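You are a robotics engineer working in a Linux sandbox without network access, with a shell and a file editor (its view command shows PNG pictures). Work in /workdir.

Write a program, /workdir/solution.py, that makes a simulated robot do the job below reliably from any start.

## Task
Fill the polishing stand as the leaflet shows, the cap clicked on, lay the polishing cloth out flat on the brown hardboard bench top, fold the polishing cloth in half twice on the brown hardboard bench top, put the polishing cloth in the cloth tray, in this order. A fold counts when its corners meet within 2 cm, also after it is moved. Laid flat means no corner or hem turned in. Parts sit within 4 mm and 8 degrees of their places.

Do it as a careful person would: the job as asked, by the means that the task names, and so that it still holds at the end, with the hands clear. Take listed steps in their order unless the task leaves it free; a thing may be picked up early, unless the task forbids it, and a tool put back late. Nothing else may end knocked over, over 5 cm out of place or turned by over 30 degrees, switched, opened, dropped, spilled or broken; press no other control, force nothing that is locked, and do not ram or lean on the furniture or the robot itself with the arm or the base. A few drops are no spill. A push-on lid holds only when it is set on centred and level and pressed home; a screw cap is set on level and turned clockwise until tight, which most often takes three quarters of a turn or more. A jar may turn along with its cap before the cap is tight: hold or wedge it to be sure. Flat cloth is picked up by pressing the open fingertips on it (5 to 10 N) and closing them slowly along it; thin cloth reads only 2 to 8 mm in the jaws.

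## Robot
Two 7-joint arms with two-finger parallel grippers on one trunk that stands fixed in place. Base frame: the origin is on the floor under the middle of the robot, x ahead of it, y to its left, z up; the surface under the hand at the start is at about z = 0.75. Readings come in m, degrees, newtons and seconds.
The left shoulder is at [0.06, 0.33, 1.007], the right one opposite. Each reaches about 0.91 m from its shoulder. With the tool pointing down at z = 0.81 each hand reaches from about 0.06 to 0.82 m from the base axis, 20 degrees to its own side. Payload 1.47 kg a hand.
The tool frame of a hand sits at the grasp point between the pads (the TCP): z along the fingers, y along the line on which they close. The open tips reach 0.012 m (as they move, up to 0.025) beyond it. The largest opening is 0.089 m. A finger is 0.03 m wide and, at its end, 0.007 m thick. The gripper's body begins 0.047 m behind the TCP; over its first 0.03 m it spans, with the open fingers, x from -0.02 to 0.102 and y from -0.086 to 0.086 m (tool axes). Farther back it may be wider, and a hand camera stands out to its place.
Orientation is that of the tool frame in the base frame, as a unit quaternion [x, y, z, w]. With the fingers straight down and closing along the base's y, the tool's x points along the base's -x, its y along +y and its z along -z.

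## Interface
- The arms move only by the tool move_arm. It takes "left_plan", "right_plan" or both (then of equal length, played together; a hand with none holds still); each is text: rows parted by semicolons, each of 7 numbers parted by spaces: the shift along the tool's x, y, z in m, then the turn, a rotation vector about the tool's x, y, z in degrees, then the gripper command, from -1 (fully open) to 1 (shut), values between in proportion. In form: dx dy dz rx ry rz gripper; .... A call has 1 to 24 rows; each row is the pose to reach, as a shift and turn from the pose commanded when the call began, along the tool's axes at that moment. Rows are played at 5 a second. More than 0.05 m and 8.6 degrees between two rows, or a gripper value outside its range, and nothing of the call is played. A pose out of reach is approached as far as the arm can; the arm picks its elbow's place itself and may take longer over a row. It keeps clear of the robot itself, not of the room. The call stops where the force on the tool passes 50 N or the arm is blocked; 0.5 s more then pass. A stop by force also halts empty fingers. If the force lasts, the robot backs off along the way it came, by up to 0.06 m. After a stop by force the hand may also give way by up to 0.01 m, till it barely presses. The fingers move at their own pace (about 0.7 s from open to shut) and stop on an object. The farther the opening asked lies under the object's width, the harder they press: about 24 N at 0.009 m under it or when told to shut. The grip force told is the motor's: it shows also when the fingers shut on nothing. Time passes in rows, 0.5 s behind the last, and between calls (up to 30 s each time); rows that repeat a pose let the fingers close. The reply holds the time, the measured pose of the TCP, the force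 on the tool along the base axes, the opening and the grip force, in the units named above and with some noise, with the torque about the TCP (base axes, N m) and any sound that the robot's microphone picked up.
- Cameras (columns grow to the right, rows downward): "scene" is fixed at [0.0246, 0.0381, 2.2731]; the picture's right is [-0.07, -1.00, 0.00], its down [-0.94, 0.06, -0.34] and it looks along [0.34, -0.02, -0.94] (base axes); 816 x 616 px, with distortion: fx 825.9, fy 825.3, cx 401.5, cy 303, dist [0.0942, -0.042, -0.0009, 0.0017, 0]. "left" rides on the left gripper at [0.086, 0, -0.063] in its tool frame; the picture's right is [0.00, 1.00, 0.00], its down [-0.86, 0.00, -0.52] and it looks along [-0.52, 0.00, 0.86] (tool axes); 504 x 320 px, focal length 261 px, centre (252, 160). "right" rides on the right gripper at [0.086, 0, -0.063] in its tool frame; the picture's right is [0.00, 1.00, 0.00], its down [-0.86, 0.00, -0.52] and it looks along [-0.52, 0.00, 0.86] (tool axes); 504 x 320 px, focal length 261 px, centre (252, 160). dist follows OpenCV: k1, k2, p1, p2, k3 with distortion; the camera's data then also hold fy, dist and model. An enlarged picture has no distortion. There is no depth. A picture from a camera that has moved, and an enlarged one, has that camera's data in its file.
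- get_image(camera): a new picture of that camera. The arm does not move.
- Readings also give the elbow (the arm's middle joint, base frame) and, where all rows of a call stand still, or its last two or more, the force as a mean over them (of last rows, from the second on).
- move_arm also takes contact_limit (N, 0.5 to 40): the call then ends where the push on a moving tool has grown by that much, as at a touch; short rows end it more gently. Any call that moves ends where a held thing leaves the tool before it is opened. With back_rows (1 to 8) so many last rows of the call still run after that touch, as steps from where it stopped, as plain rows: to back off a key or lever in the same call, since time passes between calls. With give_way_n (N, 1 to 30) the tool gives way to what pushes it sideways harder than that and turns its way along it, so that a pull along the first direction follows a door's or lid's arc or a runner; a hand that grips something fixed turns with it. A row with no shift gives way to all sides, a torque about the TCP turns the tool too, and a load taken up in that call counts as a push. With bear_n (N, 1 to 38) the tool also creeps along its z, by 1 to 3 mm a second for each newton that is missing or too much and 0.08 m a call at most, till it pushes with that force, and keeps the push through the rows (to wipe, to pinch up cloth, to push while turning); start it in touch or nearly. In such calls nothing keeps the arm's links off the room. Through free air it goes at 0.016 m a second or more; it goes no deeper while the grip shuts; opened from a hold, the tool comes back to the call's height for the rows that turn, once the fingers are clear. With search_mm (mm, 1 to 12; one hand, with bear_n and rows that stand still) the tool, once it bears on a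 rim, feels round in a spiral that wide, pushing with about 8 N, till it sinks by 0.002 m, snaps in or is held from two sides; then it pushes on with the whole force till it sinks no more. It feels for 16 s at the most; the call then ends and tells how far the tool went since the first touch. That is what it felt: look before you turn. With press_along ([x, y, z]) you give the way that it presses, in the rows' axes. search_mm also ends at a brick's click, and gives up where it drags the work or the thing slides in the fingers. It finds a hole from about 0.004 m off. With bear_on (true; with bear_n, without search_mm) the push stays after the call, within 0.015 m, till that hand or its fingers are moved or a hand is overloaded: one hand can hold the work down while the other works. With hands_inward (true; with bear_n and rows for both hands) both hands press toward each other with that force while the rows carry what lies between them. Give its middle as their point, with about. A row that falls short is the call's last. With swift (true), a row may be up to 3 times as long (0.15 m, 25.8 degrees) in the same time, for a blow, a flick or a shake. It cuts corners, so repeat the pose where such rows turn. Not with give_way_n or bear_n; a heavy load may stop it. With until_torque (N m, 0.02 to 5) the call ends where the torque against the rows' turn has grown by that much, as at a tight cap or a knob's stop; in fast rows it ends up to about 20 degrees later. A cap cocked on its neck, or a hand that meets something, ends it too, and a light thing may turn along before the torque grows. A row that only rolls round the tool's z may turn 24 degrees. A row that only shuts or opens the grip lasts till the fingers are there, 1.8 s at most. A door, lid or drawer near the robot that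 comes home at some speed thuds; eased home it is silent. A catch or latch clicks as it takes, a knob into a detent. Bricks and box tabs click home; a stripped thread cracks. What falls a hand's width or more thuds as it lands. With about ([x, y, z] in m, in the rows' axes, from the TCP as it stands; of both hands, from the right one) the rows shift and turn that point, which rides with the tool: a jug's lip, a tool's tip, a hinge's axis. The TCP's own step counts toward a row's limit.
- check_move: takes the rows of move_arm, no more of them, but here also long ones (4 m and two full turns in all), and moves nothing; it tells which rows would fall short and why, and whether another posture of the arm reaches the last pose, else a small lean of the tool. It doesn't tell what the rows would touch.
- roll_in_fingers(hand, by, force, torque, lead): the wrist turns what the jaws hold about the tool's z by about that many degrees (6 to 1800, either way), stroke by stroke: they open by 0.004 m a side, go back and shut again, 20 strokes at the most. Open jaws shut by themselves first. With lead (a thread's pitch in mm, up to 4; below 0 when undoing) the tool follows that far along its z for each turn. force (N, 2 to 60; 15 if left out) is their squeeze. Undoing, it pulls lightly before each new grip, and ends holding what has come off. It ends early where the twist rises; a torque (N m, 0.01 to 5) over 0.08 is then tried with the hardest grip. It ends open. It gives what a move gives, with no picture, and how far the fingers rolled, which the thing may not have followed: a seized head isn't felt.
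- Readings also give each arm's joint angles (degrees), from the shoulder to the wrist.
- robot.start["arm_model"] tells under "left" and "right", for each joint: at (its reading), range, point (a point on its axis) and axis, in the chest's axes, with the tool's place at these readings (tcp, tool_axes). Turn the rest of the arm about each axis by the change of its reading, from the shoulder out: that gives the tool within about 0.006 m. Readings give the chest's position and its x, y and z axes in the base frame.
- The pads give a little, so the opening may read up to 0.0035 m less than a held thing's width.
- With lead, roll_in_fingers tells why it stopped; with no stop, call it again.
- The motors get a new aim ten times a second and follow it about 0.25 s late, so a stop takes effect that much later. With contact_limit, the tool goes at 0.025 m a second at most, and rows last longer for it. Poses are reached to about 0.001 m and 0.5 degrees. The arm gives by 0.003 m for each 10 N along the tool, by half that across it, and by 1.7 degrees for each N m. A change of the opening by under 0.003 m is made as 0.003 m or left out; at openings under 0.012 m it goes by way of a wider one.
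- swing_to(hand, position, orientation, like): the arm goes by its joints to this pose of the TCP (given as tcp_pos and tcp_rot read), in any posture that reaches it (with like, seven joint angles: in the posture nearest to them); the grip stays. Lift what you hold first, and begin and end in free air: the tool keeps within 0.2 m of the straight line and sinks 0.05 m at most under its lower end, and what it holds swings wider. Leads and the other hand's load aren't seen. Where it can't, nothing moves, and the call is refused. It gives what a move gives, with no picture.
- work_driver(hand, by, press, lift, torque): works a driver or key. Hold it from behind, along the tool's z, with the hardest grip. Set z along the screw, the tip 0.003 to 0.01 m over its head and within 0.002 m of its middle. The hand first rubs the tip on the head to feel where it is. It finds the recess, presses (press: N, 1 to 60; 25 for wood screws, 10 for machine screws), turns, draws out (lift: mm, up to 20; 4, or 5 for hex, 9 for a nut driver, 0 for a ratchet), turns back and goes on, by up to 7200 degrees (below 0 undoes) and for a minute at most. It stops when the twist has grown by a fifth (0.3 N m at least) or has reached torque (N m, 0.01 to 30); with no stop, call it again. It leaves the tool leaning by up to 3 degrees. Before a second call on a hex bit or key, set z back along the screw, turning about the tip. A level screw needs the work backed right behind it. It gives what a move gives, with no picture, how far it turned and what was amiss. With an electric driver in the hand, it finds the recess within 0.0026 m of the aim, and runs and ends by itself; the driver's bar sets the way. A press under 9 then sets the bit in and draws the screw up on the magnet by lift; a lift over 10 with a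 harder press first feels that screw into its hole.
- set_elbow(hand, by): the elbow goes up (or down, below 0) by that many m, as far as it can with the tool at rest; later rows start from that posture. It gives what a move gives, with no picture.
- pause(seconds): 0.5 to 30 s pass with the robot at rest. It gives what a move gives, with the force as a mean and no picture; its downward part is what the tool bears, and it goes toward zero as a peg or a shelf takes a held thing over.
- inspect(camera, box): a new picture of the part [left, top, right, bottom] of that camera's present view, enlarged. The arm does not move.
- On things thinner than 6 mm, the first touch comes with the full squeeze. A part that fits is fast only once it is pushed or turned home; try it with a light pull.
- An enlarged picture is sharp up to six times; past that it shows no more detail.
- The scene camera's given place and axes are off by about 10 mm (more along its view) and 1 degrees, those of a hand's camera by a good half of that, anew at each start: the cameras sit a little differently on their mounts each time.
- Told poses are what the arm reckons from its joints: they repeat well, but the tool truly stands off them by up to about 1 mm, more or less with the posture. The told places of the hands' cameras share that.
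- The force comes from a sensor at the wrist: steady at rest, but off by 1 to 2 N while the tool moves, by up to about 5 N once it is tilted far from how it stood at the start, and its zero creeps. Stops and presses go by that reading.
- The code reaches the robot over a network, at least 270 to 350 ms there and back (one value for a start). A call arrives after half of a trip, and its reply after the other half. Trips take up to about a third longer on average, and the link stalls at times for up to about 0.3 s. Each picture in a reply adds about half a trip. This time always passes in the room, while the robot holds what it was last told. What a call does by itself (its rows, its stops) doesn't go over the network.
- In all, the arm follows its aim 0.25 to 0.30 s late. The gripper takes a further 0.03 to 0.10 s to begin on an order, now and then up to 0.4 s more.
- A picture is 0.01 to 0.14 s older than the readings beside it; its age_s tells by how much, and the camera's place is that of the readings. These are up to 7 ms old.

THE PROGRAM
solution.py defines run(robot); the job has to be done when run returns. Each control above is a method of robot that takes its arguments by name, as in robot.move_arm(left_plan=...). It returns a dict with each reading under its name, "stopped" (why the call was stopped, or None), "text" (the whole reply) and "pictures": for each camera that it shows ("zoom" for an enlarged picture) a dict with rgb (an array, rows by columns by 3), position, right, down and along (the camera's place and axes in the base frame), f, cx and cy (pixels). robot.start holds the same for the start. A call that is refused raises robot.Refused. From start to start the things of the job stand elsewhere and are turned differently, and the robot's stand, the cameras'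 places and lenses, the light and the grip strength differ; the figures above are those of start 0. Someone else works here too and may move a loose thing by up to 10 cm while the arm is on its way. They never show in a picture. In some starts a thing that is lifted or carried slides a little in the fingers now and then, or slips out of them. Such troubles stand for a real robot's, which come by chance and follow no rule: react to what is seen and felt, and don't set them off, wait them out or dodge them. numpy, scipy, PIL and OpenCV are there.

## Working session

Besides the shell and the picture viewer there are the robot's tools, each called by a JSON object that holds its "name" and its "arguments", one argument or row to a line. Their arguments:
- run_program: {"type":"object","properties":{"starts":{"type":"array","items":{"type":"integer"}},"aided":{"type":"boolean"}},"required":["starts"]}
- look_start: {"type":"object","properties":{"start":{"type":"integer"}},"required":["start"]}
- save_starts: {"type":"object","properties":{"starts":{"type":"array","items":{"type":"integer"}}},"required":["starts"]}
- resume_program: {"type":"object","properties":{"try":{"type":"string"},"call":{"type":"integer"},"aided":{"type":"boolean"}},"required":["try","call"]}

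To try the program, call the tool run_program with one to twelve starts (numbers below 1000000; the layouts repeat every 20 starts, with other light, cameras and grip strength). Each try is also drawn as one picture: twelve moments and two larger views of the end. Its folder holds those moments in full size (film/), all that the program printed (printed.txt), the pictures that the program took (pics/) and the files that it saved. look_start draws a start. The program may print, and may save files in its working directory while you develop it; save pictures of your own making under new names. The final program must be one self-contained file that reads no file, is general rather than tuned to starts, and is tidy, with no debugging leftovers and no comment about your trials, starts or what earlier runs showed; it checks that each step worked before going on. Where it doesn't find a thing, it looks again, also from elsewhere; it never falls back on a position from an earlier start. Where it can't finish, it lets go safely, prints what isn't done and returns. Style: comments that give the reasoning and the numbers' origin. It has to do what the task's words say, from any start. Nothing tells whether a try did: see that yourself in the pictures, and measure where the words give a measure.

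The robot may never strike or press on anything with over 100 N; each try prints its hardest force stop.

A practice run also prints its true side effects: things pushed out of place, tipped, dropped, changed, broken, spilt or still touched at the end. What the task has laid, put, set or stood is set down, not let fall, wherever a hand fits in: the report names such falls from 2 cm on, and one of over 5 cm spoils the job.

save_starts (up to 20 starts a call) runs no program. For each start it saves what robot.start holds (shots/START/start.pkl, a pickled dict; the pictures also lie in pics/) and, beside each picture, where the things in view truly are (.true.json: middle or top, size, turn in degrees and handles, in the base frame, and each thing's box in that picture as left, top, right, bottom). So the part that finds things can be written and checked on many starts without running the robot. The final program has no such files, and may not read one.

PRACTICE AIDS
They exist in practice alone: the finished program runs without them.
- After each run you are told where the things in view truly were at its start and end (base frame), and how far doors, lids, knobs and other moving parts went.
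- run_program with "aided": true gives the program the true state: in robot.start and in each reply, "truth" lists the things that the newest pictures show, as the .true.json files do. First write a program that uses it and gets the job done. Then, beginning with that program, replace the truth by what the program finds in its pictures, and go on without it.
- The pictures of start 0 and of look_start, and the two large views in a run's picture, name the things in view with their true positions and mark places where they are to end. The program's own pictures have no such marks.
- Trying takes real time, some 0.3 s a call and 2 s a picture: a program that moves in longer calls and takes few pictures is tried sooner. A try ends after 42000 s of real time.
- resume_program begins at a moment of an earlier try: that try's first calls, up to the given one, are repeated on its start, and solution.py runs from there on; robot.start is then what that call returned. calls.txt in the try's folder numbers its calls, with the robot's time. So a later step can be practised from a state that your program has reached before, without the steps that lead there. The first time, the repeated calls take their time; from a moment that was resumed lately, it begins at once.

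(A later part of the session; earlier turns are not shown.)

{"name": "run_program", "arguments": {
  "starts": [309,306,308,317,305,315,329,304,316,318,303,313],
  "aided": true
}}

```text
start 309: the program ran to its end; ended at 2523 s after 1101 calls; force stops 0; side effects: none; picture: runs/109_start309/film.png
truly, at the start (base frame, m): compound bar middle [0.46, 0.356, 0.78], turned -104.0 degrees; compound bar middle [0.46, 0.477, 0.78], turned -99.0 degrees; compound bar middle [0.506, 0.641, 0.78], turned -2.0 degrees; compound bar middle [0.496, 0.572, 0.78], turned -88.0 degrees; felt wheel middle [0.31, 0.32, 0.76], turned 52.0 degrees; felt wheel middle [0.36, 0.219, 0.76], turned 109.0 degrees; felt wheel middle [0.413, 0.553, 0.76], turned 13.0 degrees; felt wheel middle [0.418, 0.653, 0.76], turned 35.0 degrees; alloy polish middle [0.36, 0.406, 0.795], turned -174.0 degrees; polish cap middle [0.621, 0.308, 0.758], turned -57.0 degrees; polishing cloth middle [0.459, 0.151, 0.768], its own corners [[0.523, 0.228, 0.751], [0.534, 0.099, 0.751], [0.503, 0.04, 0.756], [0.3, 0.167, 0.751]], 38% lying open; brown hardboard bench top top [0.65, 0.16, 0.75], turned -90.0 degrees; polish tray top [0.474, -0.081, 0.754], turned -88.0 degrees; polishing stand middle [0.585, 0.495, 0.769], turned -90.0 degrees; cloth tray middle [0.474, -0.081, 0.765], turned -88.0 degrees; leaflet middle [0.824, 0.452, 0.883], turned -100.0 degrees
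truly, at the end (base frame, m): compound bar middle [0.614, 0.584, 0.788], turned -90.0 degrees; compound bar middle [0.615, 0.541, 0.788], turned 0.0 degrees; compound bar middle [0.616, 0.501, 0.788], turned 90.0 degrees; compound bar middle [0.616, 0.459, 0.788], turned 1.0 degrees; felt wheel middle [0.549, 0.466, 0.768], turned 92.0 degrees; felt wheel middle [0.549, 0.52, 0.768], turned -4.0 degrees; felt wheel middle [0.549, 0.412, 0.768], turned 71.0 degrees; felt wheel middle [0.548, 0.575, 0.768], turned 16.0 degrees; alloy polish middle [0.614, 0.409, 0.803], turned -123.0 degrees; polish cap middle [0.614, 0.409, 0.844], turned 3.0 degrees; polishing cloth middle [0.47, -0.105, 0.761], its own corners [[0.538, -0.03, 0.757], [0.538, -0.024, 0.755], [0.536, -0.025, 0.762], [0.534, -0.025, 0.757]], 26% lying open; brown hardboard bench top top [0.65, 0.16, 0.75], turned -90.0 degrees; polish tray top [0.479, -0.113, 0.754], turned -87.0 degrees; polishing stand middle [0.583, 0.494, 0.769], turned -90.0 degrees

start 306: the program ran to its end; ended at 2562 s after 1081 calls; force stops 0; side effects: none; picture: runs/109_start306/film.png
truly, at the start (base frame, m): compound bar middle [0.348, 0.623, 0.78], turned -122.0 degrees; compound bar middle [0.427, 0.589, 0.78], turned 112.0 degrees; compound bar middle [0.408, 0.483, 0.78], turned 10.0 degrees; compound bar middle [0.413, 0.437, 0.78], turned 6.0 degrees; felt wheel middle [0.525, 0.611, 0.76], turned -13.0 degrees; felt wheel middle [0.499, 0.687, 0.76], turned 5.0 degrees; felt wheel middle [0.485, 0.492, 0.76], turned -177.0 degrees; felt wheel middle [0.451, 0.374, 0.76], turned -154.0 degrees; alloy polish middle [0.36, 0.356, 0.795], turned 46.0 degrees; polish cap middle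 [0.655, 0.755, 0.758], turned 175.0 degrees; polishing cloth middle [0.516, 0.191, 0.768], its own corners [[0.612, 0.216, 0.756], [0.615, 0.12, 0.751], [0.533, 0.084, 0.751], [0.367, 0.232, 0.751]], 34% lying open; brown hardboard bench top top [0.7, 0.21, 0.75], turned -90.0 degrees; polish tray top [0.621, -0.076, 0.754], turned -86.0 degrees; cloth tray middle [0.621, -0.076, 0.765], turned -86.0 degrees; polishing stand middle [0.635, 0.545, 0.769], turned -90.0 degrees
truly, at the end (base frame, m): compound bar middle [0.672, 0.636, 0.788], turned 179.0 degrees; compound bar middle [0.671, 0.594, 0.788], turned -91.0 degrees; compound bar middle [0.671, 0.551, 0.788], turned -1.0 degrees; compound bar middle [0.67, 0.51, 0.788], turned 89.0 degrees; felt wheel middle [0.603, 0.519, 0.768], turned 4.0 degrees; felt wheel middle [0.604, 0.573, 0.768], turned -39.0 degrees; felt wheel middle [0.602, 0.465, 0.768], turned -109.0 degrees; felt wheel middle [0.605, 0.628, 0.768], turned -131.0 degrees; alloy polish middle [0.667, 0.46, 0.803], turned 99.0 degrees; polish cap middle [0.667, 0.46, 0.844], turned 123.0 degrees; polishing cloth middle [0.363, 0.247, 0.763], its own corners [[0.444, 0.175, 0.751], [0.286, 0.182, 0.724], [0.416, 0.216, 0.754], [0.441, 0.185, 0.756]], 21% lying open; brown hardboard bench top top [0.7, 0.21, 0.75], turned -90.0 degrees; polishing stand middle [0.638, 0.546, 0.769], turned -91.0 degrees

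start 308: the program ran to its end; ended at 2656 s after 1230 calls; force stops 0; side effects: none; picture: runs/109_start308/film.png
truly, at the start (base frame, m): compound bar middle [0.407, 0.577, 0.78], turned -81.0 degrees; compound bar middle [0.487, 0.552, 0.78], turned 59.0 degrees; compound bar middle [0.435, 0.62, 0.78], turned 92.0 degrees; compound bar middle [0.397, 0.401, 0.78], turned -20.0 degrees; felt wheel middle [0.393, 0.299, 0.76], turned -91.0 degrees; felt wheel middle [0.611, 0.309, 0.76], turned 108.0 degrees; felt wheel middle [0.53, 0.635, 0.76], turned -146.0 degrees; felt wheel middle [0.496, 0.415, 0.76], turned 5.0 degrees; alloy polish middle [0.52, 0.774, 0.795], turned 166.0 degrees; polish cap middle [0.497, 0.486, 0.758], turned -84.0 degrees; polishing cloth middle [0.531, 0.241, 0.773], its own corners [[0.626, 0.276, 0.751], [0.586, 0.175, 0.751], [0.517, 0.133, 0.751], [0.406, 0.276, 0.751]], 29% lying open; brown hardboard bench top top [0.7, 0.21, 0.75], turned -90.0 degrees; polish tray top [0.46, -0.071, 0.754], turned -92.0 degrees; cloth tray middle [0.46, -0.071, 0.765], turned -92.0 degrees; polishing stand middle [0.635, 0.545, 0.769], turned -90.0 degrees
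truly, at the end (base frame, m): compound bar middle [0.662, 0.627, 0.788], turned -92.0 degrees; compound bar middle [0.661, 0.584, 0.788], turned 89.0 degrees; compound bar middle [0.659, 0.542, 0.788], turned 179.0 degrees; compound bar middle [0.659, 0.5, 0.788], turned 88.0 degrees; felt wheel middle [0.594, 0.566, 0.768], turned 159.0 degrees; felt wheel middle [0.59, 0.458, 0.768], turned 166.0 degrees; felt wheel middle [0.592, 0.512, 0.768], turned -110.0 degrees; felt wheel middle [0.596, 0.62, 0.768], turned 18.0 degrees; alloy polish middle [0.654, 0.451, 0.803], turned -177.0 degrees; polish cap middle [0.654, 0.451, 0.844], turned -90.0 degrees; polishing cloth middle [0.452, -0.086, 0.76], its own corners [[0.532, -0.018, 0.757], [0.531, -0.017, 0.755], [0.528, -0.018, 0.764], [0.525, -0.017, 0.761]], 25% lying open; brown hardboard bench top top [0.7, 0.21, 0.75], turned -90.0 degrees; polish tray top [0.459, -0.096, 0.754], turned -92.0 degrees; polishing stand middle [0.627, 0.537, 0.769], turned -92.0 degrees

start 317: the program ran to its end; ended at 1817 s after 810 calls; force stops 0; side effects: none; picture: runs/109_start317/film.png
truly, at the start (base frame, m): compound bar middle [0.586, 0.358, 0.78], turned -7.0 degrees; compound bar middle [0.41, 0.544, 0.78], turned 149.0 degrees; compound bar middle [0.568, 0.488, 0.78], turned 112.0 degrees; compound bar middle [0.531, 0.309, 0.78], turned -156.0 degrees; felt wheel middle [0.439, 0.435, 0.76], turned 137.0 degrees; felt wheel middle [0.614, 0.226, 0.76], turned -83.0 degrees; felt wheel middle [0.403, 0.179, 0.76], turned 118.0 degrees; felt wheel middle [0.518, 0.185, 0.76], turned 65.0 degrees; alloy polish middle [0.509, 0.408, 0.795], turned -85.0 degrees; polish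 cap middle [0.561, 0.594, 0.758], turned -78.0 degrees; polishing cloth middle [0.585, 0.097, 0.772], its own corners [[0.683, 0.113, 0.751], [0.63, 0.017, 0.751], [0.592, 0.004, 0.751], [0.459, 0.139, 0.751]], 28% lying open; brown hardboard bench top top [0.75, 0.06, 0.75], turned -90.0 degrees; polish tray top [0.706, -0.192, 0.754], turned -96.0 degrees; polishing stand middle [0.685, 0.395, 0.769], turned -90.0 degrees; leaflet middle [0.902, 0.264, 0.883], turned -100.0 degrees
truly, at the end (base frame, m): compound bar middle [0.717, 0.488, 0.788], turned -1.0 degrees; compound bar middle [0.717, 0.444, 0.788], turned 180.0 degrees; compound bar middle [0.716, 0.403, 0.788], turned 180.0 degrees; compound bar middle [0.716, 0.36, 0.788], turned -90.0 degrees; felt wheel middle [0.649, 0.316, 0.768], turned 67.0 degrees; felt wheel middle [0.649, 0.37, 0.768], turned -32.0 degrees; felt wheel middle [0.65, 0.425, 0.768], turned 135.0 degrees; felt wheel middle [0.65, 0.479, 0.768], turned 22.0 degrees; alloy polish middle [0.714, 0.311, 0.803], turned -156.0 degrees; polish cap middle [0.714, 0.311, 0.844], turned -97.0 degrees; polishing cloth middle [0.707, -0.206, 0.759], its own corners [[0.65, -0.125, 0.771], [0.647, -0.123, 0.764], [0.641, -0.121, 0.757], [0.644, -0.119, 0.756]], 26% lying open; brown hardboard bench top top [0.75, 0.06, 0.75], turned -90.0 degrees; polish tray top [0.703, -0.218, 0.754], turned -96.0 degrees

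start 305: the program ran to its end; ended at 2463 s after 1141 calls; force stops 0; side effects: none; picture: runs/109_start305/film.png
truly, at the start (base frame, m): compound bar middle [0.476, 0.135, 0.78], turned -154.0 degrees; compound bar middle [0.464, 0.548, 0.78], turned 51.0 degrees; compound bar middle [0.582, 0.198, 0.78], turned 176.0 degrees; compound bar middle [0.34, 0.375, 0.78], turned 147.0 degrees; felt wheel middle [0.39, 0.219, 0.76], turned 108.0 degrees; felt wheel middle [0.314, 0.454, 0.76], turned 84.0 degrees; felt wheel middle [0.458, 0.311, 0.76], turned 75.0 degrees; felt wheel middle [0.385, 0.154, 0.76], turned -176.0 degrees; alloy polish middle [0.416, 0.419, 0.795], turned 104.0 degrees; polish cap middle [0.488, 0.396, 0.758], turned 169.0 degrees; polishing cloth middle [0.559, -0.01, 0.77], its own corners [[0.633, 0.065, 0.751], [0.632, -0.064, 0.751], [0.575, -0.136, 0.769], [0.405, 0.049, 0.751]], 38% lying open; brown hardboard bench top top [0.65, 0.01, 0.75], turned -90.0 degrees; polish tray top [0.486, -0.284, 0.754], turned -73.0 degrees; cloth tray middle [0.486, -0.284, 0.765], turned -73.0 degrees; polishing stand middle [0.585, 0.345, 0.769], turned -90.0 degrees
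truly, at the end (base frame, m): compound bar middle [0.636, 0.428, 0.788], turned 175.0 degrees; compound bar middle [0.633, 0.385, 0.788], turned 85.0 degrees; compound bar middle [0.629, 0.344, 0.788], turned -95.0 degrees; compound bar middle [0.627, 0.302, 0.788], turned 85.0 degrees; felt wheel middle [0.565, 0.369, 0.768], turned 115.0 degrees; felt wheel middle [0.556, 0.262, 0.768], turned -48.0 degrees; felt wheel middle [0.56, 0.315, 0.768], turned 118.0 degrees; felt wheel middle [0.569, 0.423, 0.768], turned 145.0 degrees; alloy polish middle [0.62, 0.251, 0.803], turned 22.0 degrees; polish cap middle [0.62, 0.251, 0.844], turned 161.0 degrees; polishing cloth middle [0.488, -0.305, 0.764], its own corners [[0.551, -0.219, 0.758], [0.543, -0.227, 0.757], [0.538, -0.215, 0.755], [0.541, -0.222, 0.768]], 25% lying open; brown hardboard bench top top [0.65, 0.01, 0.75], turned -90.0 degrees; polish tray top [0.493, -0.309, 0.754], turned -73.0 degrees; cloth tray middle [0.493, -0.309, 0.765], turned -73.0 degrees; polishing stand middle [0.597, 0.34, 0.769], turned -95.0 degrees

start 315: the program ran to its end; ended at 2456 s after 1159 calls; force stops 0; side effects: none; picture: runs/109_start315/film.png
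truly, at the start (base frame, m): compound bar middle [0.279, 0.45, 0.78], turned -176.0 degrees; compound bar middle [0.435, 0.383, 0.78], turned 17.0 degrees; compound bar middle [0.313, 0.347, 0.78], turned -71.0 degrees; compound bar middle [0.426, 0.254, 0.78], turned -132.0 degrees; felt wheel middle [0.504, 0.512, 0.76], turned 179.0 degrees; felt wheel middle [0.558, 0.113, 0.76], turned -154.0 degrees; felt wheel middle [0.317, 0.272, 0.76], turned -82.0 degrees; felt wheel middle [0.37, 0.379, 0.76], turned -164.0 degrees; alloy polish middle [0.31, 0.12, 0.795], turned 35.0 degrees; polish cap middle [0.44, 0.565, 0.758], turned -136.0 degrees; polishing cloth middle [0.486, -0.035, 0.77], its own corners [[0.562, 0.034, 0.751], [0.602, -0.061, 0.751], [0.501, -0.171, 0.771], [0.363, 0.015, 0.751]], 36% lying open; brown hardboard bench top top [0.6, 0.01, 0.75], turned -90.0 degrees; polish tray top [0.538, -0.281, 0.754], turned -70.0 degrees; polishing stand middle [0.535, 0.345, 0.769], turned -90.0 degrees; cloth tray middle [0.538, -0.281, 0.765], turned -70.0 degrees; leaflet middle [0.763, 0.248, 0.883], turned -88.0 degrees
truly, at the end (base frame, m): compound bar middle [0.567, 0.434, 0.788], turned 180.0 degrees; compound bar middle [0.567, 0.393, 0.788], turned 90.0 degrees; compound bar middle [0.568, 0.35, 0.788], turned 0.0 degrees; compound bar middle [0.568, 0.308, 0.788], turned 180.0 degrees; felt wheel middle [0.501, 0.373, 0.768], turned 162.0 degrees; felt wheel middle [0.5, 0.264, 0.768], turned -129.0 degrees; felt wheel middle [0.502, 0.426, 0.768], turned -61.0 degrees; felt wheel middle [0.501, 0.318, 0.768], turned -131.0 degrees; alloy polish middle [0.565, 0.259, 0.803], turned -7.0 degrees; polish cap middle [0.565, 0.259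, 0.844], turned 172.0 degrees; polishing cloth middle [0.369, 0.056, 0.761], its own corners [[0.323, -0.02, 0.752], [0.409, -0.006, 0.753], [0.458, -0.027, 0.751], [0.331, -0.008, 0.751]], 28% lying open; brown hardboard bench top top [0.6, 0.01, 0.75], turned -90.0 degrees; polish tray top [0.547, -0.308, 0.754], turned -70.0 degrees; polishing stand middle [0.535, 0.345, 0.769], turned -90.0 degrees; cloth tray middle [0.547, -0.308, 0.765], turned -70.0 degrees

start 329: the program ran to its end; ended at 2339 s after 997 calls; force stops 0; side effects: none; picture: runs/109_start329/film.png
truly, at the start (base frame, m): compound bar middle [0.46, 0.356, 0.78], turned -104.0 degrees; compound bar middle [0.46, 0.477, 0.78], turned -99.0 degrees; compound bar middle [0.506, 0.641, 0.78], turned -2.0 degrees; compound bar middle [0.496, 0.572, 0.78], turned -88.0 degrees; felt wheel middle [0.31, 0.32, 0.76], turned 52.0 degrees; felt wheel middle [0.36, 0.219, 0.76], turned 109.0 degrees; felt wheel middle [0.413, 0.553, 0.76], turned 13.0 degrees; felt wheel middle [0.418, 0.653, 0.76], turned 35.0 degrees; alloy polish middle [0.36, 0.406, 0.795], turned -174.0 degrees; polish cap middle [0.621, 0.308, 0.758], turned -57.0 degrees; polishing cloth middle [0.459, 0.151, 0.768], its own corners [[0.523, 0.228, 0.751], [0.534, 0.099, 0.751], [0.503, 0.04, 0.756], [0.3, 0.167, 0.751]], 38% lying open; brown hardboard bench top top [0.65, 0.16, 0.75], turned -90.0 degrees; polish tray top [0.474, -0.081, 0.754], turned -88.0 degrees; polishing stand middle [0.585, 0.495, 0.769], turned -90.0 degrees; cloth tray middle [0.474, -0.081, 0.765], turned -88.0 degrees; leaflet middle [0.824, 0.452, 0.883], turned -100.0 degrees
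truly, at the end (base frame, m): compound bar middle [0.616, 0.584, 0.788], turned -90.0 degrees; compound bar middle [0.617, 0.542, 0.788], turned 0.0 degrees; compound bar middle [0.617, 0.499, 0.788], turned 90.0 degrees; compound bar middle [0.616, 0.456, 0.788], turned 0.0 degrees; felt wheel middle [0.55, 0.412, 0.768], turned 88.0 degrees; felt wheel middle [0.55, 0.52, 0.768], turned -11.0 degrees; felt wheel middle [0.55, 0.466, 0.768], turned 20.0 degrees; felt wheel middle [0.55, 0.575, 0.768], turned 27.0 degrees; alloy polish middle [0.615, 0.408, 0.803], turned -124.0 degrees; polish cap middle [0.615, 0.408, 0.844], turned -78.0 degrees; polishing cloth middle [0.362, 0.147, 0.764], its own corners [[0.309, 0.289, 0.751], [0.347, 0.117, 0.751], [0.372, 0.08, 0.754], [0.515, 0.156, 0.759]], 28% lying open; brown hardboard bench top top [0.65, 0.16, 0.75], turned -90.0 degrees; polish tray top [0.483, -0.117, 0.754], turned -85.0 degrees; polishing stand middle [0.585, 0.493, 0.769], turned -90.0 degrees

start 304: the program ran to its end; ended at 2697 s after 1242 calls; force stops 0; side effects: none; picture: runs/109_start304/film.png
truly, at the start (base frame, m): compound bar middle [0.535, 0.431, 0.78], turned 11.0 degrees; compound bar middle [0.511, 0.178, 0.78], turned 107.0 degrees; compound bar middle [0.482, 0.462, 0.78], turned 161.0 degrees; compound bar middle [0.547, 0.593, 0.78], turned 132.0 degrees; felt wheel middle [0.382, 0.402, 0.76], turned -179.0 degrees; felt wheel middle [0.622, 0.232, 0.76], turned 112.0 degrees; felt wheel middle [0.452, 0.255, 0.76], turned -80.0 degrees; felt wheel middle [0.378, 0.173, 0.76], turned 38.0 degrees; alloy polish middle [0.353, 0.624, 0.795], turned -27.0 degrees; polish cap middle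 [0.43, 0.508, 0.758], turned 141.0 degrees; polishing cloth middle [0.555, 0.031, 0.765], its own corners [[0.668, 0.053, 0.751], [0.664, -0.047, 0.751], [0.544, -0.092, 0.756], [0.413, 0.08, 0.751]], 38% lying open; brown hardboard bench top top [0.7, 0.06, 0.75], turned -90.0 degrees; polish tray top [0.619, -0.285, 0.754], turned -111.0 degrees; polishing stand middle [0.635, 0.395, 0.769], turned -90.0 degrees; cloth tray middle [0.619, -0.285, 0.765], turned -111.0 degrees
truly, at the end (base frame, m): compound bar middle [0.665, 0.49, 0.788], turned -1.0 degrees; compound bar middle [0.664, 0.448, 0.788], turned -91.0 degrees; compound bar middle [0.664, 0.405, 0.788], turned -91.0 degrees; compound bar middle [0.663, 0.363, 0.788], turned 179.0 degrees; felt wheel middle [0.596, 0.372, 0.768], turned -127.0 degrees; felt wheel middle [0.597, 0.318, 0.768], turned 163.0 degrees; felt wheel middle [0.597, 0.481, 0.768], turned -48.0 degrees; felt wheel middle [0.597, 0.427, 0.768], turned 44.0 degrees; alloy polish middle [0.661, 0.313, 0.803], turned -127.0 degrees; polish cap middle [0.661, 0.313, 0.844], turned 131.0 degrees; polishing cloth middle [0.572, 0.079, 0.766], its own corners [[0.419, 0.034, 0.751], [0.615, 0.006, 0.769], [0.696, 0.1, 0.751], [0.534, 0.03, 0.752]], 30% lying open; brown hardboard bench top top [0.7, 0.06, 0.75], turned -90.0 degrees; polish tray top [0.619, -0.285, 0.754], turned -111.0 degrees; polishing stand middle [0.632, 0.4, 0.769], turned -91.0 degrees; cloth tray middle [0.619, -0.285, 0.765], turned -111.0 degrees

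start 316: the program ran to its end; ended at 2017 s after 882 calls; force stops 0; side effects: none; picture: runs/109_start316/film.png
truly, at the start (base frame, m): compound bar middle [0.287, 0.412, 0.78], turned -179.0 degrees; compound bar middle [0.412, 0.471, 0.78], turned 129.0 degrees; compound bar middle [0.386, 0.231, 0.78], turned 140.0 degrees; compound bar middle [0.311, 0.5, 0.78], turned -69.0 degrees; felt wheel middle [0.466, 0.653, 0.76], turned 145.0 degrees; felt wheel middle [0.344, 0.404, 0.76], turned 27.0 degrees; felt wheel middle [0.42, 0.322, 0.76], turned 64.0 degrees; felt wheel middle [0.332, 0.656, 0.76], turned 108.0 degrees; alloy polish middle [0.426, 0.394, 0.795], turned -75.0 degrees; polish cap middle [0.27, 0.665, 0.758], turned -103.0 degrees; polishing cloth middle [0.484, 0.128, 0.768], its own corners [[0.564, 0.2, 0.751], [0.577, 0.057, 0.751], [0.53, 0.036, 0.753], [0.334, 0.179, 0.751]], 35% lying open; brown hardboard bench top top [0.6, 0.16, 0.75], turned -90.0 degrees; polish tray top [0.396, -0.139, 0.754], turned -82.0 degrees; cloth tray middle [0.396, -0.139, 0.765], turned -82.0 degrees; polishing stand middle [0.535, 0.495, 0.769], turned -90.0 degrees
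truly, at the end (base frame, m): compound bar middle [0.567, 0.586, 0.788], turned -179.0 degrees; compound bar middle [0.569, 0.543, 0.788], turned -180.0 degrees; compound bar middle [0.569, 0.501, 0.788], turned -89.0 degrees; compound bar middle [0.569, 0.46, 0.788], turned 0.0 degrees; felt wheel middle [0.501, 0.577, 0.768], turned 113.0 degrees; felt wheel middle [0.502, 0.469, 0.768], turned -48.0 degrees; felt wheel middle [0.503, 0.413, 0.768], turned 158.0 degrees; felt wheel middle [0.502, 0.523, 0.768], turned 76.0 degrees; alloy polish middle [0.567, 0.41, 0.803], turned -32.0 degrees; polish cap middle [0.567, 0.41, 0.844], turned -153.0 degrees; polishing cloth middle [0.394, -0.127, 0.759], its own corners [[0.442, -0.042, 0.764], [0.453, -0.035, 0.755], [0.455, -0.037, 0.756], [0.45, -0.04, 0.762]], 26% lying open; brown hardboard bench top top [0.6, 0.16, 0.75], turned -90.0 degrees; polish tray top [0.396, -0.139, 0.754], turned -82.0 degrees; polishing stand middle [0.536, 0.495, 0.769], turned -90.0 degrees; cloth tray middle [0.396, -0.139, 0.765], turned -82.0 degrees

start 318: the program ran to its end; ended at 2101 s after 931 calls; force stops 0; side effects: none; picture: runs/109_start318/film.png
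truly, at the start (base frame, m): compound bar middle [0.443, 0.394, 0.78], turned 17.0 degrees; compound bar middle [0.586, 0.325, 0.78], turned -77.0 degrees; compound bar middle [0.474, 0.611, 0.78], turned -174.0 degrees; compound bar middle [0.512, 0.411, 0.78], turned 166.0 degrees; felt wheel middle [0.442, 0.526, 0.76], turned 58.0 degrees; felt wheel middle [0.498, 0.347, 0.76], turned 169.0 degrees; felt wheel middle [0.424, 0.323, 0.76], turned -26.0 degrees; felt wheel middle [0.603, 0.251, 0.76], turned 153.0 degrees; alloy polish middle [0.66, 0.639, 0.795], turned -6.0 degrees; polish cap middle [0.41, 0.228, 0.758], turned 149.0 degrees; polishing cloth middle [0.672, 0.131, 0.772], its own corners [[0.751, 0.198, 0.751], [0.739, 0.067, 0.751], [0.703, 0.014, 0.751], [0.519, 0.185, 0.751]], 34% lying open; brown hardboard bench top top [0.75, 0.11, 0.75], turned -90.0 degrees; polish tray top [0.574, -0.254, 0.754], turned -95.0 degrees; cloth tray middle [0.574, -0.254, 0.765], turned -95.0 degrees
truly, at the end (base frame, m): compound bar middle [0.721, 0.531, 0.788], turned 89.0 degrees; compound bar middle [0.721, 0.489, 0.788], turned -1.0 degrees; compound bar middle [0.721, 0.446, 0.788], turned -91.0 degrees; compound bar middle [0.72, 0.405, 0.788], turned -91.0 degrees; felt wheel middle [0.654, 0.415, 0.768], turned 76.0 degrees; felt wheel middle [0.656, 0.524, 0.768], turned -179.0 degrees; felt wheel middle [0.655, 0.469, 0.768], turned -27.0 degrees; felt wheel middle [0.652, 0.362, 0.768], turned 106.0 degrees; alloy polish middle [0.717, 0.355, 0.803], turned 22.0 degrees; polish cap middle [0.717, 0.355, 0.844], turned -85.0 degrees; polishing cloth middle [0.49, 0.08, 0.753], its own corners [[0.421, 0.239, 0.752], [0.455, -0.063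, 0.753], [0.63, -0.073, 0.751], [0.615, 0.228, 0.767]], 75% lying open; brown hardboard bench top top [0.75, 0.11, 0.75], turned -90.0 degrees; polish tray top [0.574, -0.254, 0.754], turned -95.0 degrees; cloth tray middle [0.574, -0.254, 0.765], turned -95.0 degrees

start 303: the program ran to its end; ended at 2520 s after 1055 calls; force stops 0; side effects: none; picture: runs/109_start303/film.png
truly, at the start (base frame, m): compound bar middle [0.377, 0.318, 0.78], turned 40.0 degrees; compound bar middle [0.371, 0.194, 0.78], turned -43.0 degrees; compound bar middle [0.505, 0.621, 0.78], turned 14.0 degrees; compound bar middle [0.426, 0.42, 0.78], turned 31.0 degrees; felt wheel middle [0.303, 0.637, 0.76], turned 72.0 degrees; felt wheel middle [0.313, 0.381, 0.76], turned 169.0 degrees; felt wheel middle [0.434, 0.57, 0.76], turned 46.0 degrees; felt wheel middle [0.439, 0.23, 0.76], turned 81.0 degrees; alloy polish middle [0.341, 0.562, 0.795], turned -25.0 degrees; polish cap middle [0.402, 0.478, 0.758], turned -77.0 degrees; polishing cloth middle [0.417, 0.137, 0.771], its own corners [[0.5, 0.193, 0.751], [0.469, 0.068, 0.751], [0.414, 0.043, 0.751], [0.296, 0.131, 0.764]], 25% lying open; brown hardboard bench top top [0.6, 0.11, 0.75], turned -90.0 degrees; polish tray top [0.542, -0.213, 0.754], turned -96.0 degrees; cloth tray middle [0.542, -0.213, 0.765], turned -96.0 degrees
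truly, at the end (base frame, m): compound bar middle [0.572, 0.522, 0.788], turned -1.0 degrees; compound bar middle [0.571, 0.481, 0.788], turned -90.0 degrees; compound bar middle [0.57, 0.437, 0.788], turned 89.0 degrees; compound bar middle [0.57, 0.396, 0.788], turned 90.0 degrees; felt wheel middle [0.504, 0.46, 0.768], turned 6.0 degrees; felt wheel middle [0.504, 0.352, 0.768], turned -153.0 degrees; felt wheel middle [0.506, 0.514, 0.768], turned 39.0 degrees; felt wheel middle [0.504, 0.406, 0.768], turned 145.0 degrees; alloy polish middle [0.567, 0.347, 0.803], turned -5.0 degrees; polish cap middle [0.567, 0.347, 0.844], turned -59.0 degrees; polishing cloth middle [0.553, -0.208, 0.76], its own corners [[0.491, -0.125, 0.766], [0.488, -0.126, 0.756], [0.493, -0.122, 0.757], [0.493, -0.123, 0.755]], 25% lying open; brown hardboard bench top top [0.6, 0.11, 0.75], turned -90.0 degrees; polish tray top [0.545, -0.217, 0.754], turned -96.0 degrees; polishing stand middle [0.538, 0.433, 0.769], turned -91.0 degrees; cloth tray middle [0.545, -0.217, 0.765], turned -96.0 degrees; leaflet middle [0.741, 0.493, 0.883], turned -94.0 degrees

start 313: the program ran to its end; ended at 2312 s after 1041 calls; force stops 0; side effects: none; picture: runs/109_start313/film.png
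truly, at the start (base frame, m): compound bar middle [0.438, 0.307, 0.78], turned -90.0 degrees; compound bar middle [0.347, 0.317, 0.78], turned 100.0 degrees; compound bar middle [0.322, 0.478, 0.78], turned 45.0 degrees; compound bar middle [0.292, 0.403, 0.78], turned -77.0 degrees; felt wheel middle [0.413, 0.559, 0.76], turned -140.0 degrees; felt wheel middle [0.359, 0.641, 0.76], turned 60.0 degrees; felt wheel middle [0.368, 0.38, 0.76], turned 15.0 degrees; felt wheel middle [0.281, 0.314, 0.76], turned 156.0 degrees; alloy polish middle [0.41, 0.486, 0.795], turned -91.0 degrees; polish cap middle [0.366, 0.22, 0.758], turned -41.0 degrees; polishing cloth middle [0.433, 0.028, 0.766], its own corners [[0.536, 0.059, 0.751], [0.513, -0.034, 0.751], [0.443, -0.087, 0.751], [0.288, 0.041, 0.751]], 34% lying open; brown hardboard bench top top [0.6, 0.06, 0.75], turned -90.0 degrees; polish tray top [0.465, -0.278, 0.754], turned -63.0 degrees; polishing stand middle [0.535, 0.395, 0.769], turned -90.0 degrees; cloth tray middle [0.465, -0.278, 0.765], turned -63.0 degrees; leaflet middle [0.776, 0.363, 0.883], turned -107.0 degrees
truly, at the end (base frame, m): compound bar middle [0.57, 0.482, 0.788], turned -91.0 degrees; compound bar middle [0.569, 0.441, 0.788], turned 179.0 degrees; compound bar middle [0.568, 0.397, 0.788], turned 89.0 degrees; compound bar middle [0.568, 0.355, 0.788], turned 89.0 degrees; felt wheel middle [0.501, 0.366, 0.768], turned -133.0 degrees; felt wheel middle [0.501, 0.312, 0.768], turned 52.0 degrees; felt wheel middle [0.504, 0.475, 0.768], turned 19.0 degrees; felt wheel middle [0.503, 0.421, 0.768], turned 165.0 degrees; alloy polish middle [0.566, 0.306, 0.803], turned -169.0 degrees; polish cap middle [0.566, 0.306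, 0.844], turned -48.0 degrees; polishing cloth middle [0.554, 0.054, 0.761], its own corners [[0.519, 0.226, 0.755], [0.549, 0.193, 0.751], [0.512, -0.069, 0.759], [0.573, -0.013, 0.751]], 36% lying open; brown hardboard bench top top [0.6, 0.06, 0.75], turned -90.0 degrees; polish tray top [0.465, -0.278, 0.754], turned -63.0 degrees; polishing stand middle [0.537, 0.393, 0.769], turned -91.0 degrees; cloth tray middle [0.465, -0.278, 0.765], turned -63.0 degrees
```

```bash
cd /workdir; ls runs | grep '^109'; for d in runs/109_start*; do echo "== $d"; grep -E 'DONE|GAP|TRUE CAP|cap snapped|SHOVE|Traceback' $d/log.txt | cut -c1-170 | head -12; done
```

```text
109_start303
109_start304
109_start305
109_start306
109_start308
109_start309
109_start313
109_start315
109_start316
109_start317
109_start318
109_start329
== runs/109_start303
  cap snapped 0 1 proud -0.4
TRUE CAP [0.567, 0.347, 0.844]
SHOVE
  GAPS drape #7 half True quarter False [  3.   5. 313. 315. 317. 319.] xy 319
  GAPS carry #8 half False quarter True [ 2.  5.  6. 18. 20. 20.] xy 9 (-13 4 21) (-12 1 1) (-11 1 3) (-8 -4 3)
REJECTED stack GAP 20 #8 call 804
  GAPS drape #19 half True quarter False [  5.  10. 310. 310. 318. 318.] xy 318
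  GAPS carry #20 half False quarter True [ 2.  9.  9. 15. 18. 19.] xy 13 (-8 3 15) (-10 -2 1) (-18 -6 2) (-19 -5 1)
SETTLED stack GAP 19 #20 call 1011
  GAPS swivel #21 half False quarter True [ 2.  9.  9. 14. 17. 17.] xy 12 (-6 -0 14) (-7 -4 1) (-16 -8 2) (-16 -6 1)
  GAPS stow #22 half False quarter True [ 2.  6.  6. 10. 10. 11.] xy 6 (-7 -2 16) (-6 1 6) (-6 -6 7) (-7 -5 5)
SETTLED tray GAP 11 #22 call 1051
== runs/109_start304
  cap snapped 0 1 proud -1.8
TRUE CAP [0.661, 0.313, 0.844]
  GAPS drape #17 half True quarter False [  5.  11. 312. 314. 314. 316.] xy 316
  GAPS drape #25 half True quarter False [  7.  13. 306. 311. 312. 317.] xy 317
  GAPS drape #29 half True quarter False [  2.   7. 308. 309. 314. 315.] xy 315
  GAPS carry #30 half False quarter True [ 3.  3.  6. 12. 13. 13.] xy 9 (-18 -0 5) (-17 3 6) (-19 -6 16) (-18 -2 3)
SETTLED stack GAP 13 #30 call 787
  GAPS swivel #31 half False quarter True [ 3.  4.  6. 12. 12. 13.] xy 8 (-10 1 4) (-9 4 6) (-11 -4 15) (-10 -1 2)
  GAPS stow #32 half False quarter True [ 2.  3.  5.  8. 11. 12.] xy 7 (-5 -1 10) (-7 -1 12) (-10 -3 19) (-3 -0 9)
SETTLED tray GAP 12 #32 call 825
DONE t=1804 r=50 GAP 12
  GAPS drape #44 half True quarter False [  8.   8. 310. 312. 317. 319.] xy 319
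== runs/109_start305
  cap snapped 0 1 proud -0.8
TRUE CAP [0.62, 0.251, 0.844]
  GAPS drape #5 half True quarter False [  6.   9. 306. 310. 315. 319.] xy 319
  GAPS carry #6 half False quarter True [ 5.  9.  9.  9. 13. 14.] xy 13 (-12 2 2) (-17 2 0) (-8 3 10) (-3 1 3)
SETTLED stack GAP 14 #6 call 425
  GAPS swivel #7 half False quarter True [ 4.  9.  9.  9. 13. 13.] xy 13 (-12 2 2) (-16 2 0) (-8 3 10) (-3 1 3)
  GAPS stow #8 half False quarter True [ 4.  8.  9.  9. 10. 11.] xy 11 (-10 2 7) (-12 5 6) (-8 4 15) (-3 -1 10)
SETTLED tray GAP 11 #8 call 464
DONE t=1031 r=25 GAP 11
  GAPS drape #23 half True quarter False [  4.   8. 310. 311. 315. 316.] xy 316
  GAPS carry #24 half False quarter True [ 4.  6.  8. 12. 13. 13.] xy 8 (-12 -4 1) (-14 -1 0) (-14 -3 13) (-7 -1 3)
SETTLED stack GAP 13 #24 call 758
== runs/109_start306
  cap snapped 0 1 proud -1.2
TRUE CAP [0.667, 0.46, 0.844]
  GAPS drape #5 half True quarter False [  5.  10. 307. 312. 316. 321.] xy 321
  GAPS carry #6 half False quarter True [4. 6. 6. 7. 8. 9.] xy 9 (-14 -2 8) (-9 -1 3) (-12 -0 2) (-17 -4 1)
SETTLED stack GAP 9 #6 call 488
  GAPS swivel #7 half False quarter True [3. 6. 6. 7. 8. 9.] xy 9 (-12 -3 8) (-6 -2 3) (-9 -2 2) (-14 -5 1)
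  GAPS stow #8 half False quarter True [1. 5. 6. 7. 8. 8.] xy 6 (-10 -4 13) (-7 -1 7) (-8 -2 6) (-11 -6 5)
SETTLED tray GAP 8 #8 call 528
DONE t=1245 r=30 GAP 8
  GAPS drape #19 half True quarter False [  6.   7. 309. 314. 314. 319.] xy 319
  GAPS carry #20 half False quarter True [ 5.  8.  9. 10. 11. 11.] xy 8 (-14 -3 10) (-7 -0 9) (-10 4 2) (-15 2 1)
REJECTED stack GAP 11 #20 call 718
== runs/109_start308
  cap snapped 0 1 proud -0.9
TRUE CAP [0.654, 0.451, 0.844]
SHOVE
  GAPS drape #7 half True quarter False [  6.  10. 306. 309. 315. 318.] xy 318
  GAPS carry #8 half False quarter True [ 7.  9. 10. 10. 11. 15.] xy 12 (-16 1 12) (-8 -1 9) (-5 -4 3) (-14 -1 1)
SETTLED stack GAP 15 #8 call 405
  GAPS swivel #9 half False quarter True [ 7.  8.  9.  9. 12. 15.] xy 11 (-14 3 12) (-7 1 8) (-4 -2 3) (-12 0 1)
  GAPS stow #10 half False quarter True [ 6.  7.  8. 10. 15. 16.] xy 10 (-13 2 20) (-7 -0 13) (-3 -1 8) (-8 4 6)
REJECTED tray GAP 16 #10 call 444
  GAPS drape #16 half True quarter False [ 14.  15. 301. 312. 313. 324.] xy 324
  GAPS drape #28 half True quarter False [  7.   9. 313. 314. 315. 316.] xy 316
  GAPS carry #29 half False quarter True [ 6.  6.  7.  8.  9. 11.] xy 9 (-8 -6 8) (-13 -7 5) (-15 -2 10) (-6 -2 11)
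== runs/109_start309
  cap snapped 0 1 proud -1.1
TRUE CAP [0.614, 0.409, 0.844]
SHOVE
  GAPS drape #10 half True quarter False [  5.  10. 302. 306. 311. 315.] xy 315
  GAPS carry #11 half False quarter True [4. 5. 5. 6. 7. 8.] xy 7 (-10 1 5) (-13 0 3) (-11 -1 10) (-6 1 7)
SETTLED stack GAP 8 #11 call 582
  GAPS swivel #12 half False quarter True [4. 4. 6. 7. 7. 8.] xy 7 (-8 -2 5) (-11 -3 3) (-9 -6 9) (-4 -2 6)
  GAPS stow #13 half False quarter True [4. 5. 8. 8. 9. 9.] xy 9 (-6 -5 11) (-8 -8 9) (-13 -2 13) (-5 -0 11)
SETTLED tray GAP 9 #13 call 622
DONE t=1414 r=34 GAP 9
  GAPS swivel #18 half False quarter False [ 70. 108. 155. 166. 249. 272.] xy 271 (-118 -80 5) (-61 -40 1) (-198 52 -0) (-298 92 16)
  GAPS drape #26 half True quarter False [  6.   7. 311. 314. 316. 319.] xy 319
== runs/109_start313
  cap snapped 0 1 proud 0.8
TRUE CAP [0.566, 0.306, 0.844]
  GAPS drape #18 half True quarter False [  3.   5. 309. 309. 313. 313.] xy 313
  GAPS carry #19 half False quarter True [ 2. 11. 12. 21. 28. 29.] xy 15 (-23 3 26) (-8 -1 1) (-8 -2 2) (-15 -7 9)
REJECTED stack GAP 29 #19 call 710
  GAPS drape #36 half True quarter False [  5.   9. 308. 309. 317. 318.] xy 318
  GAPS carry #37 half False quarter True [ 2.  4.  5. 24. 24. 25.] xy 9 (-11 -0 26) (-10 9 4) (-10 6 3) (-10 5 1)
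REJECTED stack GAP 25 #37 call 991
Traceback (most recent call last):
== runs/109_start315
  cap snapped 0 1 proud 1.7
TRUE CAP [0.565, 0.259, 0.844]
  GAPS drape #7 half True quarter False [  3.   6. 311. 313. 316. 318.] xy 318
  GAPS carry #8 half False quarter True [ 3.  5.  5.  8.  8. 10.] xy 10 (-12 -1 3) (-14 -2 1) (-8 -4 6) (-4 -1 4)
SETTLED stack GAP 10 #8 call 378
  GAPS swivel #9 half False quarter True [ 3.  5.  5.  7.  8. 10.] xy 10 (-10 -1 3) (-13 -3 1) (-7 -4 6) (-3 -1 4)
  GAPS stow #10 half False quarter True [2. 5. 5. 6. 7. 8.] xy 7 (-8 -2 6) (-7 -4 5) (-5 -3 10) (-1 0 8)
SETTLED tray GAP 8 #10 call 418
DONE t=830 r=22 GAP 8
  GAPS drape #23 half True quarter False [  3.  12. 308. 310. 316. 318.] xy 318
  GAPS drape #29 half True quarter False [  5.   6. 309. 312. 313. 316.] xy 316
  GAPS carry #30 half False quarter True [4. 4. 7. 7. 8. 9.] xy 7 (-11 -5 9) (-15 -2 1) (-12 -1 2) (-8 -2 3)
== runs/109_start316
  cap snapped 1 1 proud -0.5
TRUE CAP [0.567, 0.41, 0.844]
  GAPS drape #12 half True quarter False [  4.  11. 308. 311. 318. 321.] xy 321
  GAPS carry #13 half False quarter True [ 2. 10. 12. 18. 20. 21.] xy 15 (-18 -8 17) (-6 0 7) (-13 2 1) (-14 4 -0)
REJECTED stack GAP 21 #13 call 604
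  GAPS drape #27 half True quarter False [  2.  11. 309. 311. 318. 320.] xy 320
  GAPS carry #28 half False quarter True [ 3.  6.  7.  7.  9. 10.] xy 6 (-12 2 9) (-11 -1 -0) (-9 -2 2) (-7 2 5)
SETTLED stack GAP 10 #28 call 840
  GAPS swivel #29 half False quarter True [3. 6. 7. 7. 8. 9.] xy 6 (-10 0 8) (-8 -3 -0) (-6 -4 2) (-3 1 4)
  GAPS stow #30 half False quarter True [ 3.  8.  8.  9. 16. 16.] xy 14 (-14 6 13) (-2 -0 4) (-2 -3 5) (-8 -0 11)
SETTLED tray GAP 16 #30 call 878
DONE t=2010 r=57 GAP 16
== runs/109_start317
  cap snapped 0 1 proud 0.5
TRUE CAP [0.714, 0.311, 0.844]
  GAPS drape #9 half True quarter False [  2.   5. 310. 311. 314. 315.] xy 315
  GAPS carry #10 half False quarter True [ 2.  7.  9.  9. 11. 13.] xy 9 (-11 -3 11) (-6 -0 4) (-11 4 3) (-12 6 2)
SETTLED stack GAP 13 #10 call 429
  GAPS swivel #11 half False quarter True [ 3.  7.  9. 10. 11. 14.] xy 11 (-10 -6 11) (-4 -3 4) (-10 2 3) (-9 5 2)
  GAPS stow #12 half False quarter True [ 3.  9.  9.  9. 13. 14.] xy 11 (-9 -5 15) (-4 -0 10) (-11 6 8) (-8 6 6)
SETTLED tray GAP 14 #12 call 469
DONE t=978 r=27 GAP 14
  GAPS drape #32 half True quarter False [  5.  11. 307. 310. 317. 320.] xy 320
  GAPS carry #33 half False quarter True [ 5.  6.  7.  9. 14. 14.] xy 7 (-12 -1 16) (-8 -2 8) (-5 0 4) (-10 -0 2)
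SETTLED stack GAP 14 #33 call 767
== runs/109_start318
  cap snapped 1 1 proud -0.8
TRUE CAP [0.717, 0.355, 0.844]
  GAPS drape #9 half True quarter False [  4.   7. 310. 312. 316. 318.] xy 318
  GAPS carry #10 half False quarter True [ 3.  4.  9. 10. 12. 13.] xy 9 (-10 1 12) (-15 -2 1) (-14 -0 3) (-7 1 9)
SETTLED stack GAP 13 #10 call 382
  GAPS swivel #11 half False quarter True [ 3.  4.  6.  7.  9. 10.] xy 9 (-6 -4 7) (-12 -4 1) (-10 -3 3) (-3 -3 5)
  GAPS stow #12 half False quarter True [4. 5. 6. 6. 7. 7.] xy 6 (-6 -4 12) (-7 -4 5) (-9 -1 7) (-4 0 10)
SETTLED tray GAP 7 #12 call 422
DONE t=898 r=24 GAP 7
  GAPS drape #30 half True quarter False [  5.  10. 309. 314. 315. 320.] xy 320
  GAPS carry #31 half False quarter True [ 5.  8. 16. 19. 20. 21.] xy 10 (-9 7 6) (-12 2 21) (-16 -1 22) (-14 3 1)
REJECTED stack GAP 21 #31 call 740
== runs/109_start329
  cap snapped 0 1 proud -1.3
TRUE CAP [0.615, 0.408, 0.844]
SHOVE
  GAPS swivel #6 half False quarter False [ 58.  64.  67. 261. 294. 327.] xy 327
  GAPS drape #20 half True quarter False [  5.  13. 306. 311. 314. 319.] xy 319
  GAPS carry #21 half False quarter True [ 4.  4.  5. 12. 13. 13.] xy 5 (-9 0 13) (-7 2 1) (-7 5 1) (-11 3 -0)
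SETTLED stack GAP 13 #21 call 625
  GAPS swivel #22 half False quarter True [ 4.  5.  5. 12. 13. 13.] xy 7 (-11 -6 12) (-8 -3 1) (-9 1 1) (-13 -2 -0)
  GAPS stow #23 half False quarter True [ 2.  2.  3. 12. 13. 14.] xy 4 (-11 -1 19) (-8 -2 8) (-8 1 7) (-7 -2 6)
SETTLED tray GAP 14 #23 call 666
DONE t=1504 r=45 GAP 14
  GAPS drape #40 half True quarter False [  4.   4. 311. 314. 314. 317.] xy 317
```

```bash
cd /workdir; for d in runs/109_start*; do echo "== $d: $(grep -E '^DONE|Traceback' $d/log.txt | cut -c1-60 | tr '\n' ';')"; done; grep -A25 Traceback runs/109_start313/log.txt | cut -c1-200 | head -50
```

```text
== runs/109_start303: DONE t=2514 r=63 GAP 11;
== runs/109_start304: DONE t=1804 r=50 GAP 12;Traceback (most recent call last):;
== runs/109_start305: DONE t=1031 r=25 GAP 11;DONE t=2456 r=73 GAP 15;
== runs/109_start306: DONE t=1245 r=30 GAP 8;Traceback (most recent call last):;
== runs/109_start308: DONE t=1812 r=52 GAP 8;DONE t=2650 r=79 GAP 10;
== runs/109_start309: DONE t=1414 r=34 GAP 9;DONE t=2516 r=73 GAP 7;
== runs/109_start313: Traceback (most recent call last):;
== runs/109_start315: DONE t=830 r=22 GAP 8;DONE t=1679 r=51 GAP 9;Traceback (most recent call last):;
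== runs/109_start316: DONE t=2010 r=57 GAP 16;
== runs/109_start317: DONE t=978 r=27 GAP 14;DONE t=1810 r=55 GAP 17;
== runs/109_start318: DONE t=898 r=24 GAP 7;Traceback (most recent call last):;
== runs/109_start329: DONE t=1504 r=45 GAP 14;Traceback (most recent call last):;
Traceback (most recent call last):
  File "solution.py", line 3370, in run
    job.do_cloth(c)
    ~~~~~~~~~~~~^^^
  File "solution.py", line 3168, in do_cloth
    outline = Spreader(place).flatten()
  File "solution.py", line 2591, in flatten
    outline = self.place.look()
  File "solution.py", line 3299, in <lambda>
    Workplace.look=lambda s,*a:watch(s,_look(s,*a))
                               ~~~~~^^^^^^^^^^^^^^^
  File "solution.py", line 3333, in watch
    if (time.time()-T0)/60>LIMIT and tag in('spread','gather','pull','brush'): raise Late()
                                                                               ^^^^^^^^^^^^
<run_path>.Late

end 1 2312.0 cpu 159 real 75
```

```bash
cd /workdir; cat exp/w5.py | head -80; wc -l src/*
```

```text
_find=Workplace.find_cloth
SHOVE={9:(X,0.10),6:(Y,0.03),4:(-Y,0.08),16:(X,0.10)}
class Tr: n=0; last=None
def find_cloth(s):
    Tr.n+=1; k=start_no(s.rig.robot)
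    if Tr.n==4 and k in SHOVE:
        log('SHOVE'); s.push_tray(max(sides_of(s.tray.T),key=lambda a:a@SHOVE[k][0][:2]),SHOVE[k][1])
    o=_find(s)
    t=[t for q in REC[-2:] for t in q['truth'] if t['name']=='cloth tray']
    if t and (Tr.last is None or math.dist(t[0]['centre'],Tr.last)>0.0025):
        Tr.last=t[0]['centre']; log('  TRUE TRAY',t[0]['centre'],t[0]['yaw'],'berth',s.berth[:2,3],'believed',s.tray.T[:2,3])
    return o
Workplace.find_cloth=find_cloth
_fs=Job.fill_stand
def fill_stand(s):
    c=_fs(s); log('TRUE CAP',[t for q in REC for t in q['truth'] if t['name']=='polish cap'][-1]['centre']); return c
Job.fill_stand=fill_stand
LIMIT=75
   458 src/10_motion.py
   304 src/20_camera.py
   281 src/30_shapes.py
    63 src/35_bench.py
   248 src/40_kit.py
   462 src/42_fill.py
   151 src/50_outline.py
   237 src/60_hands.py
   220 src/70_cloth.py
   115 src/71_corners.py
   235 src/72_flatten.py
   236 src/74_fold.py
   101 src/76_stow.py
    56 src/90_run.py
  3167 total
```

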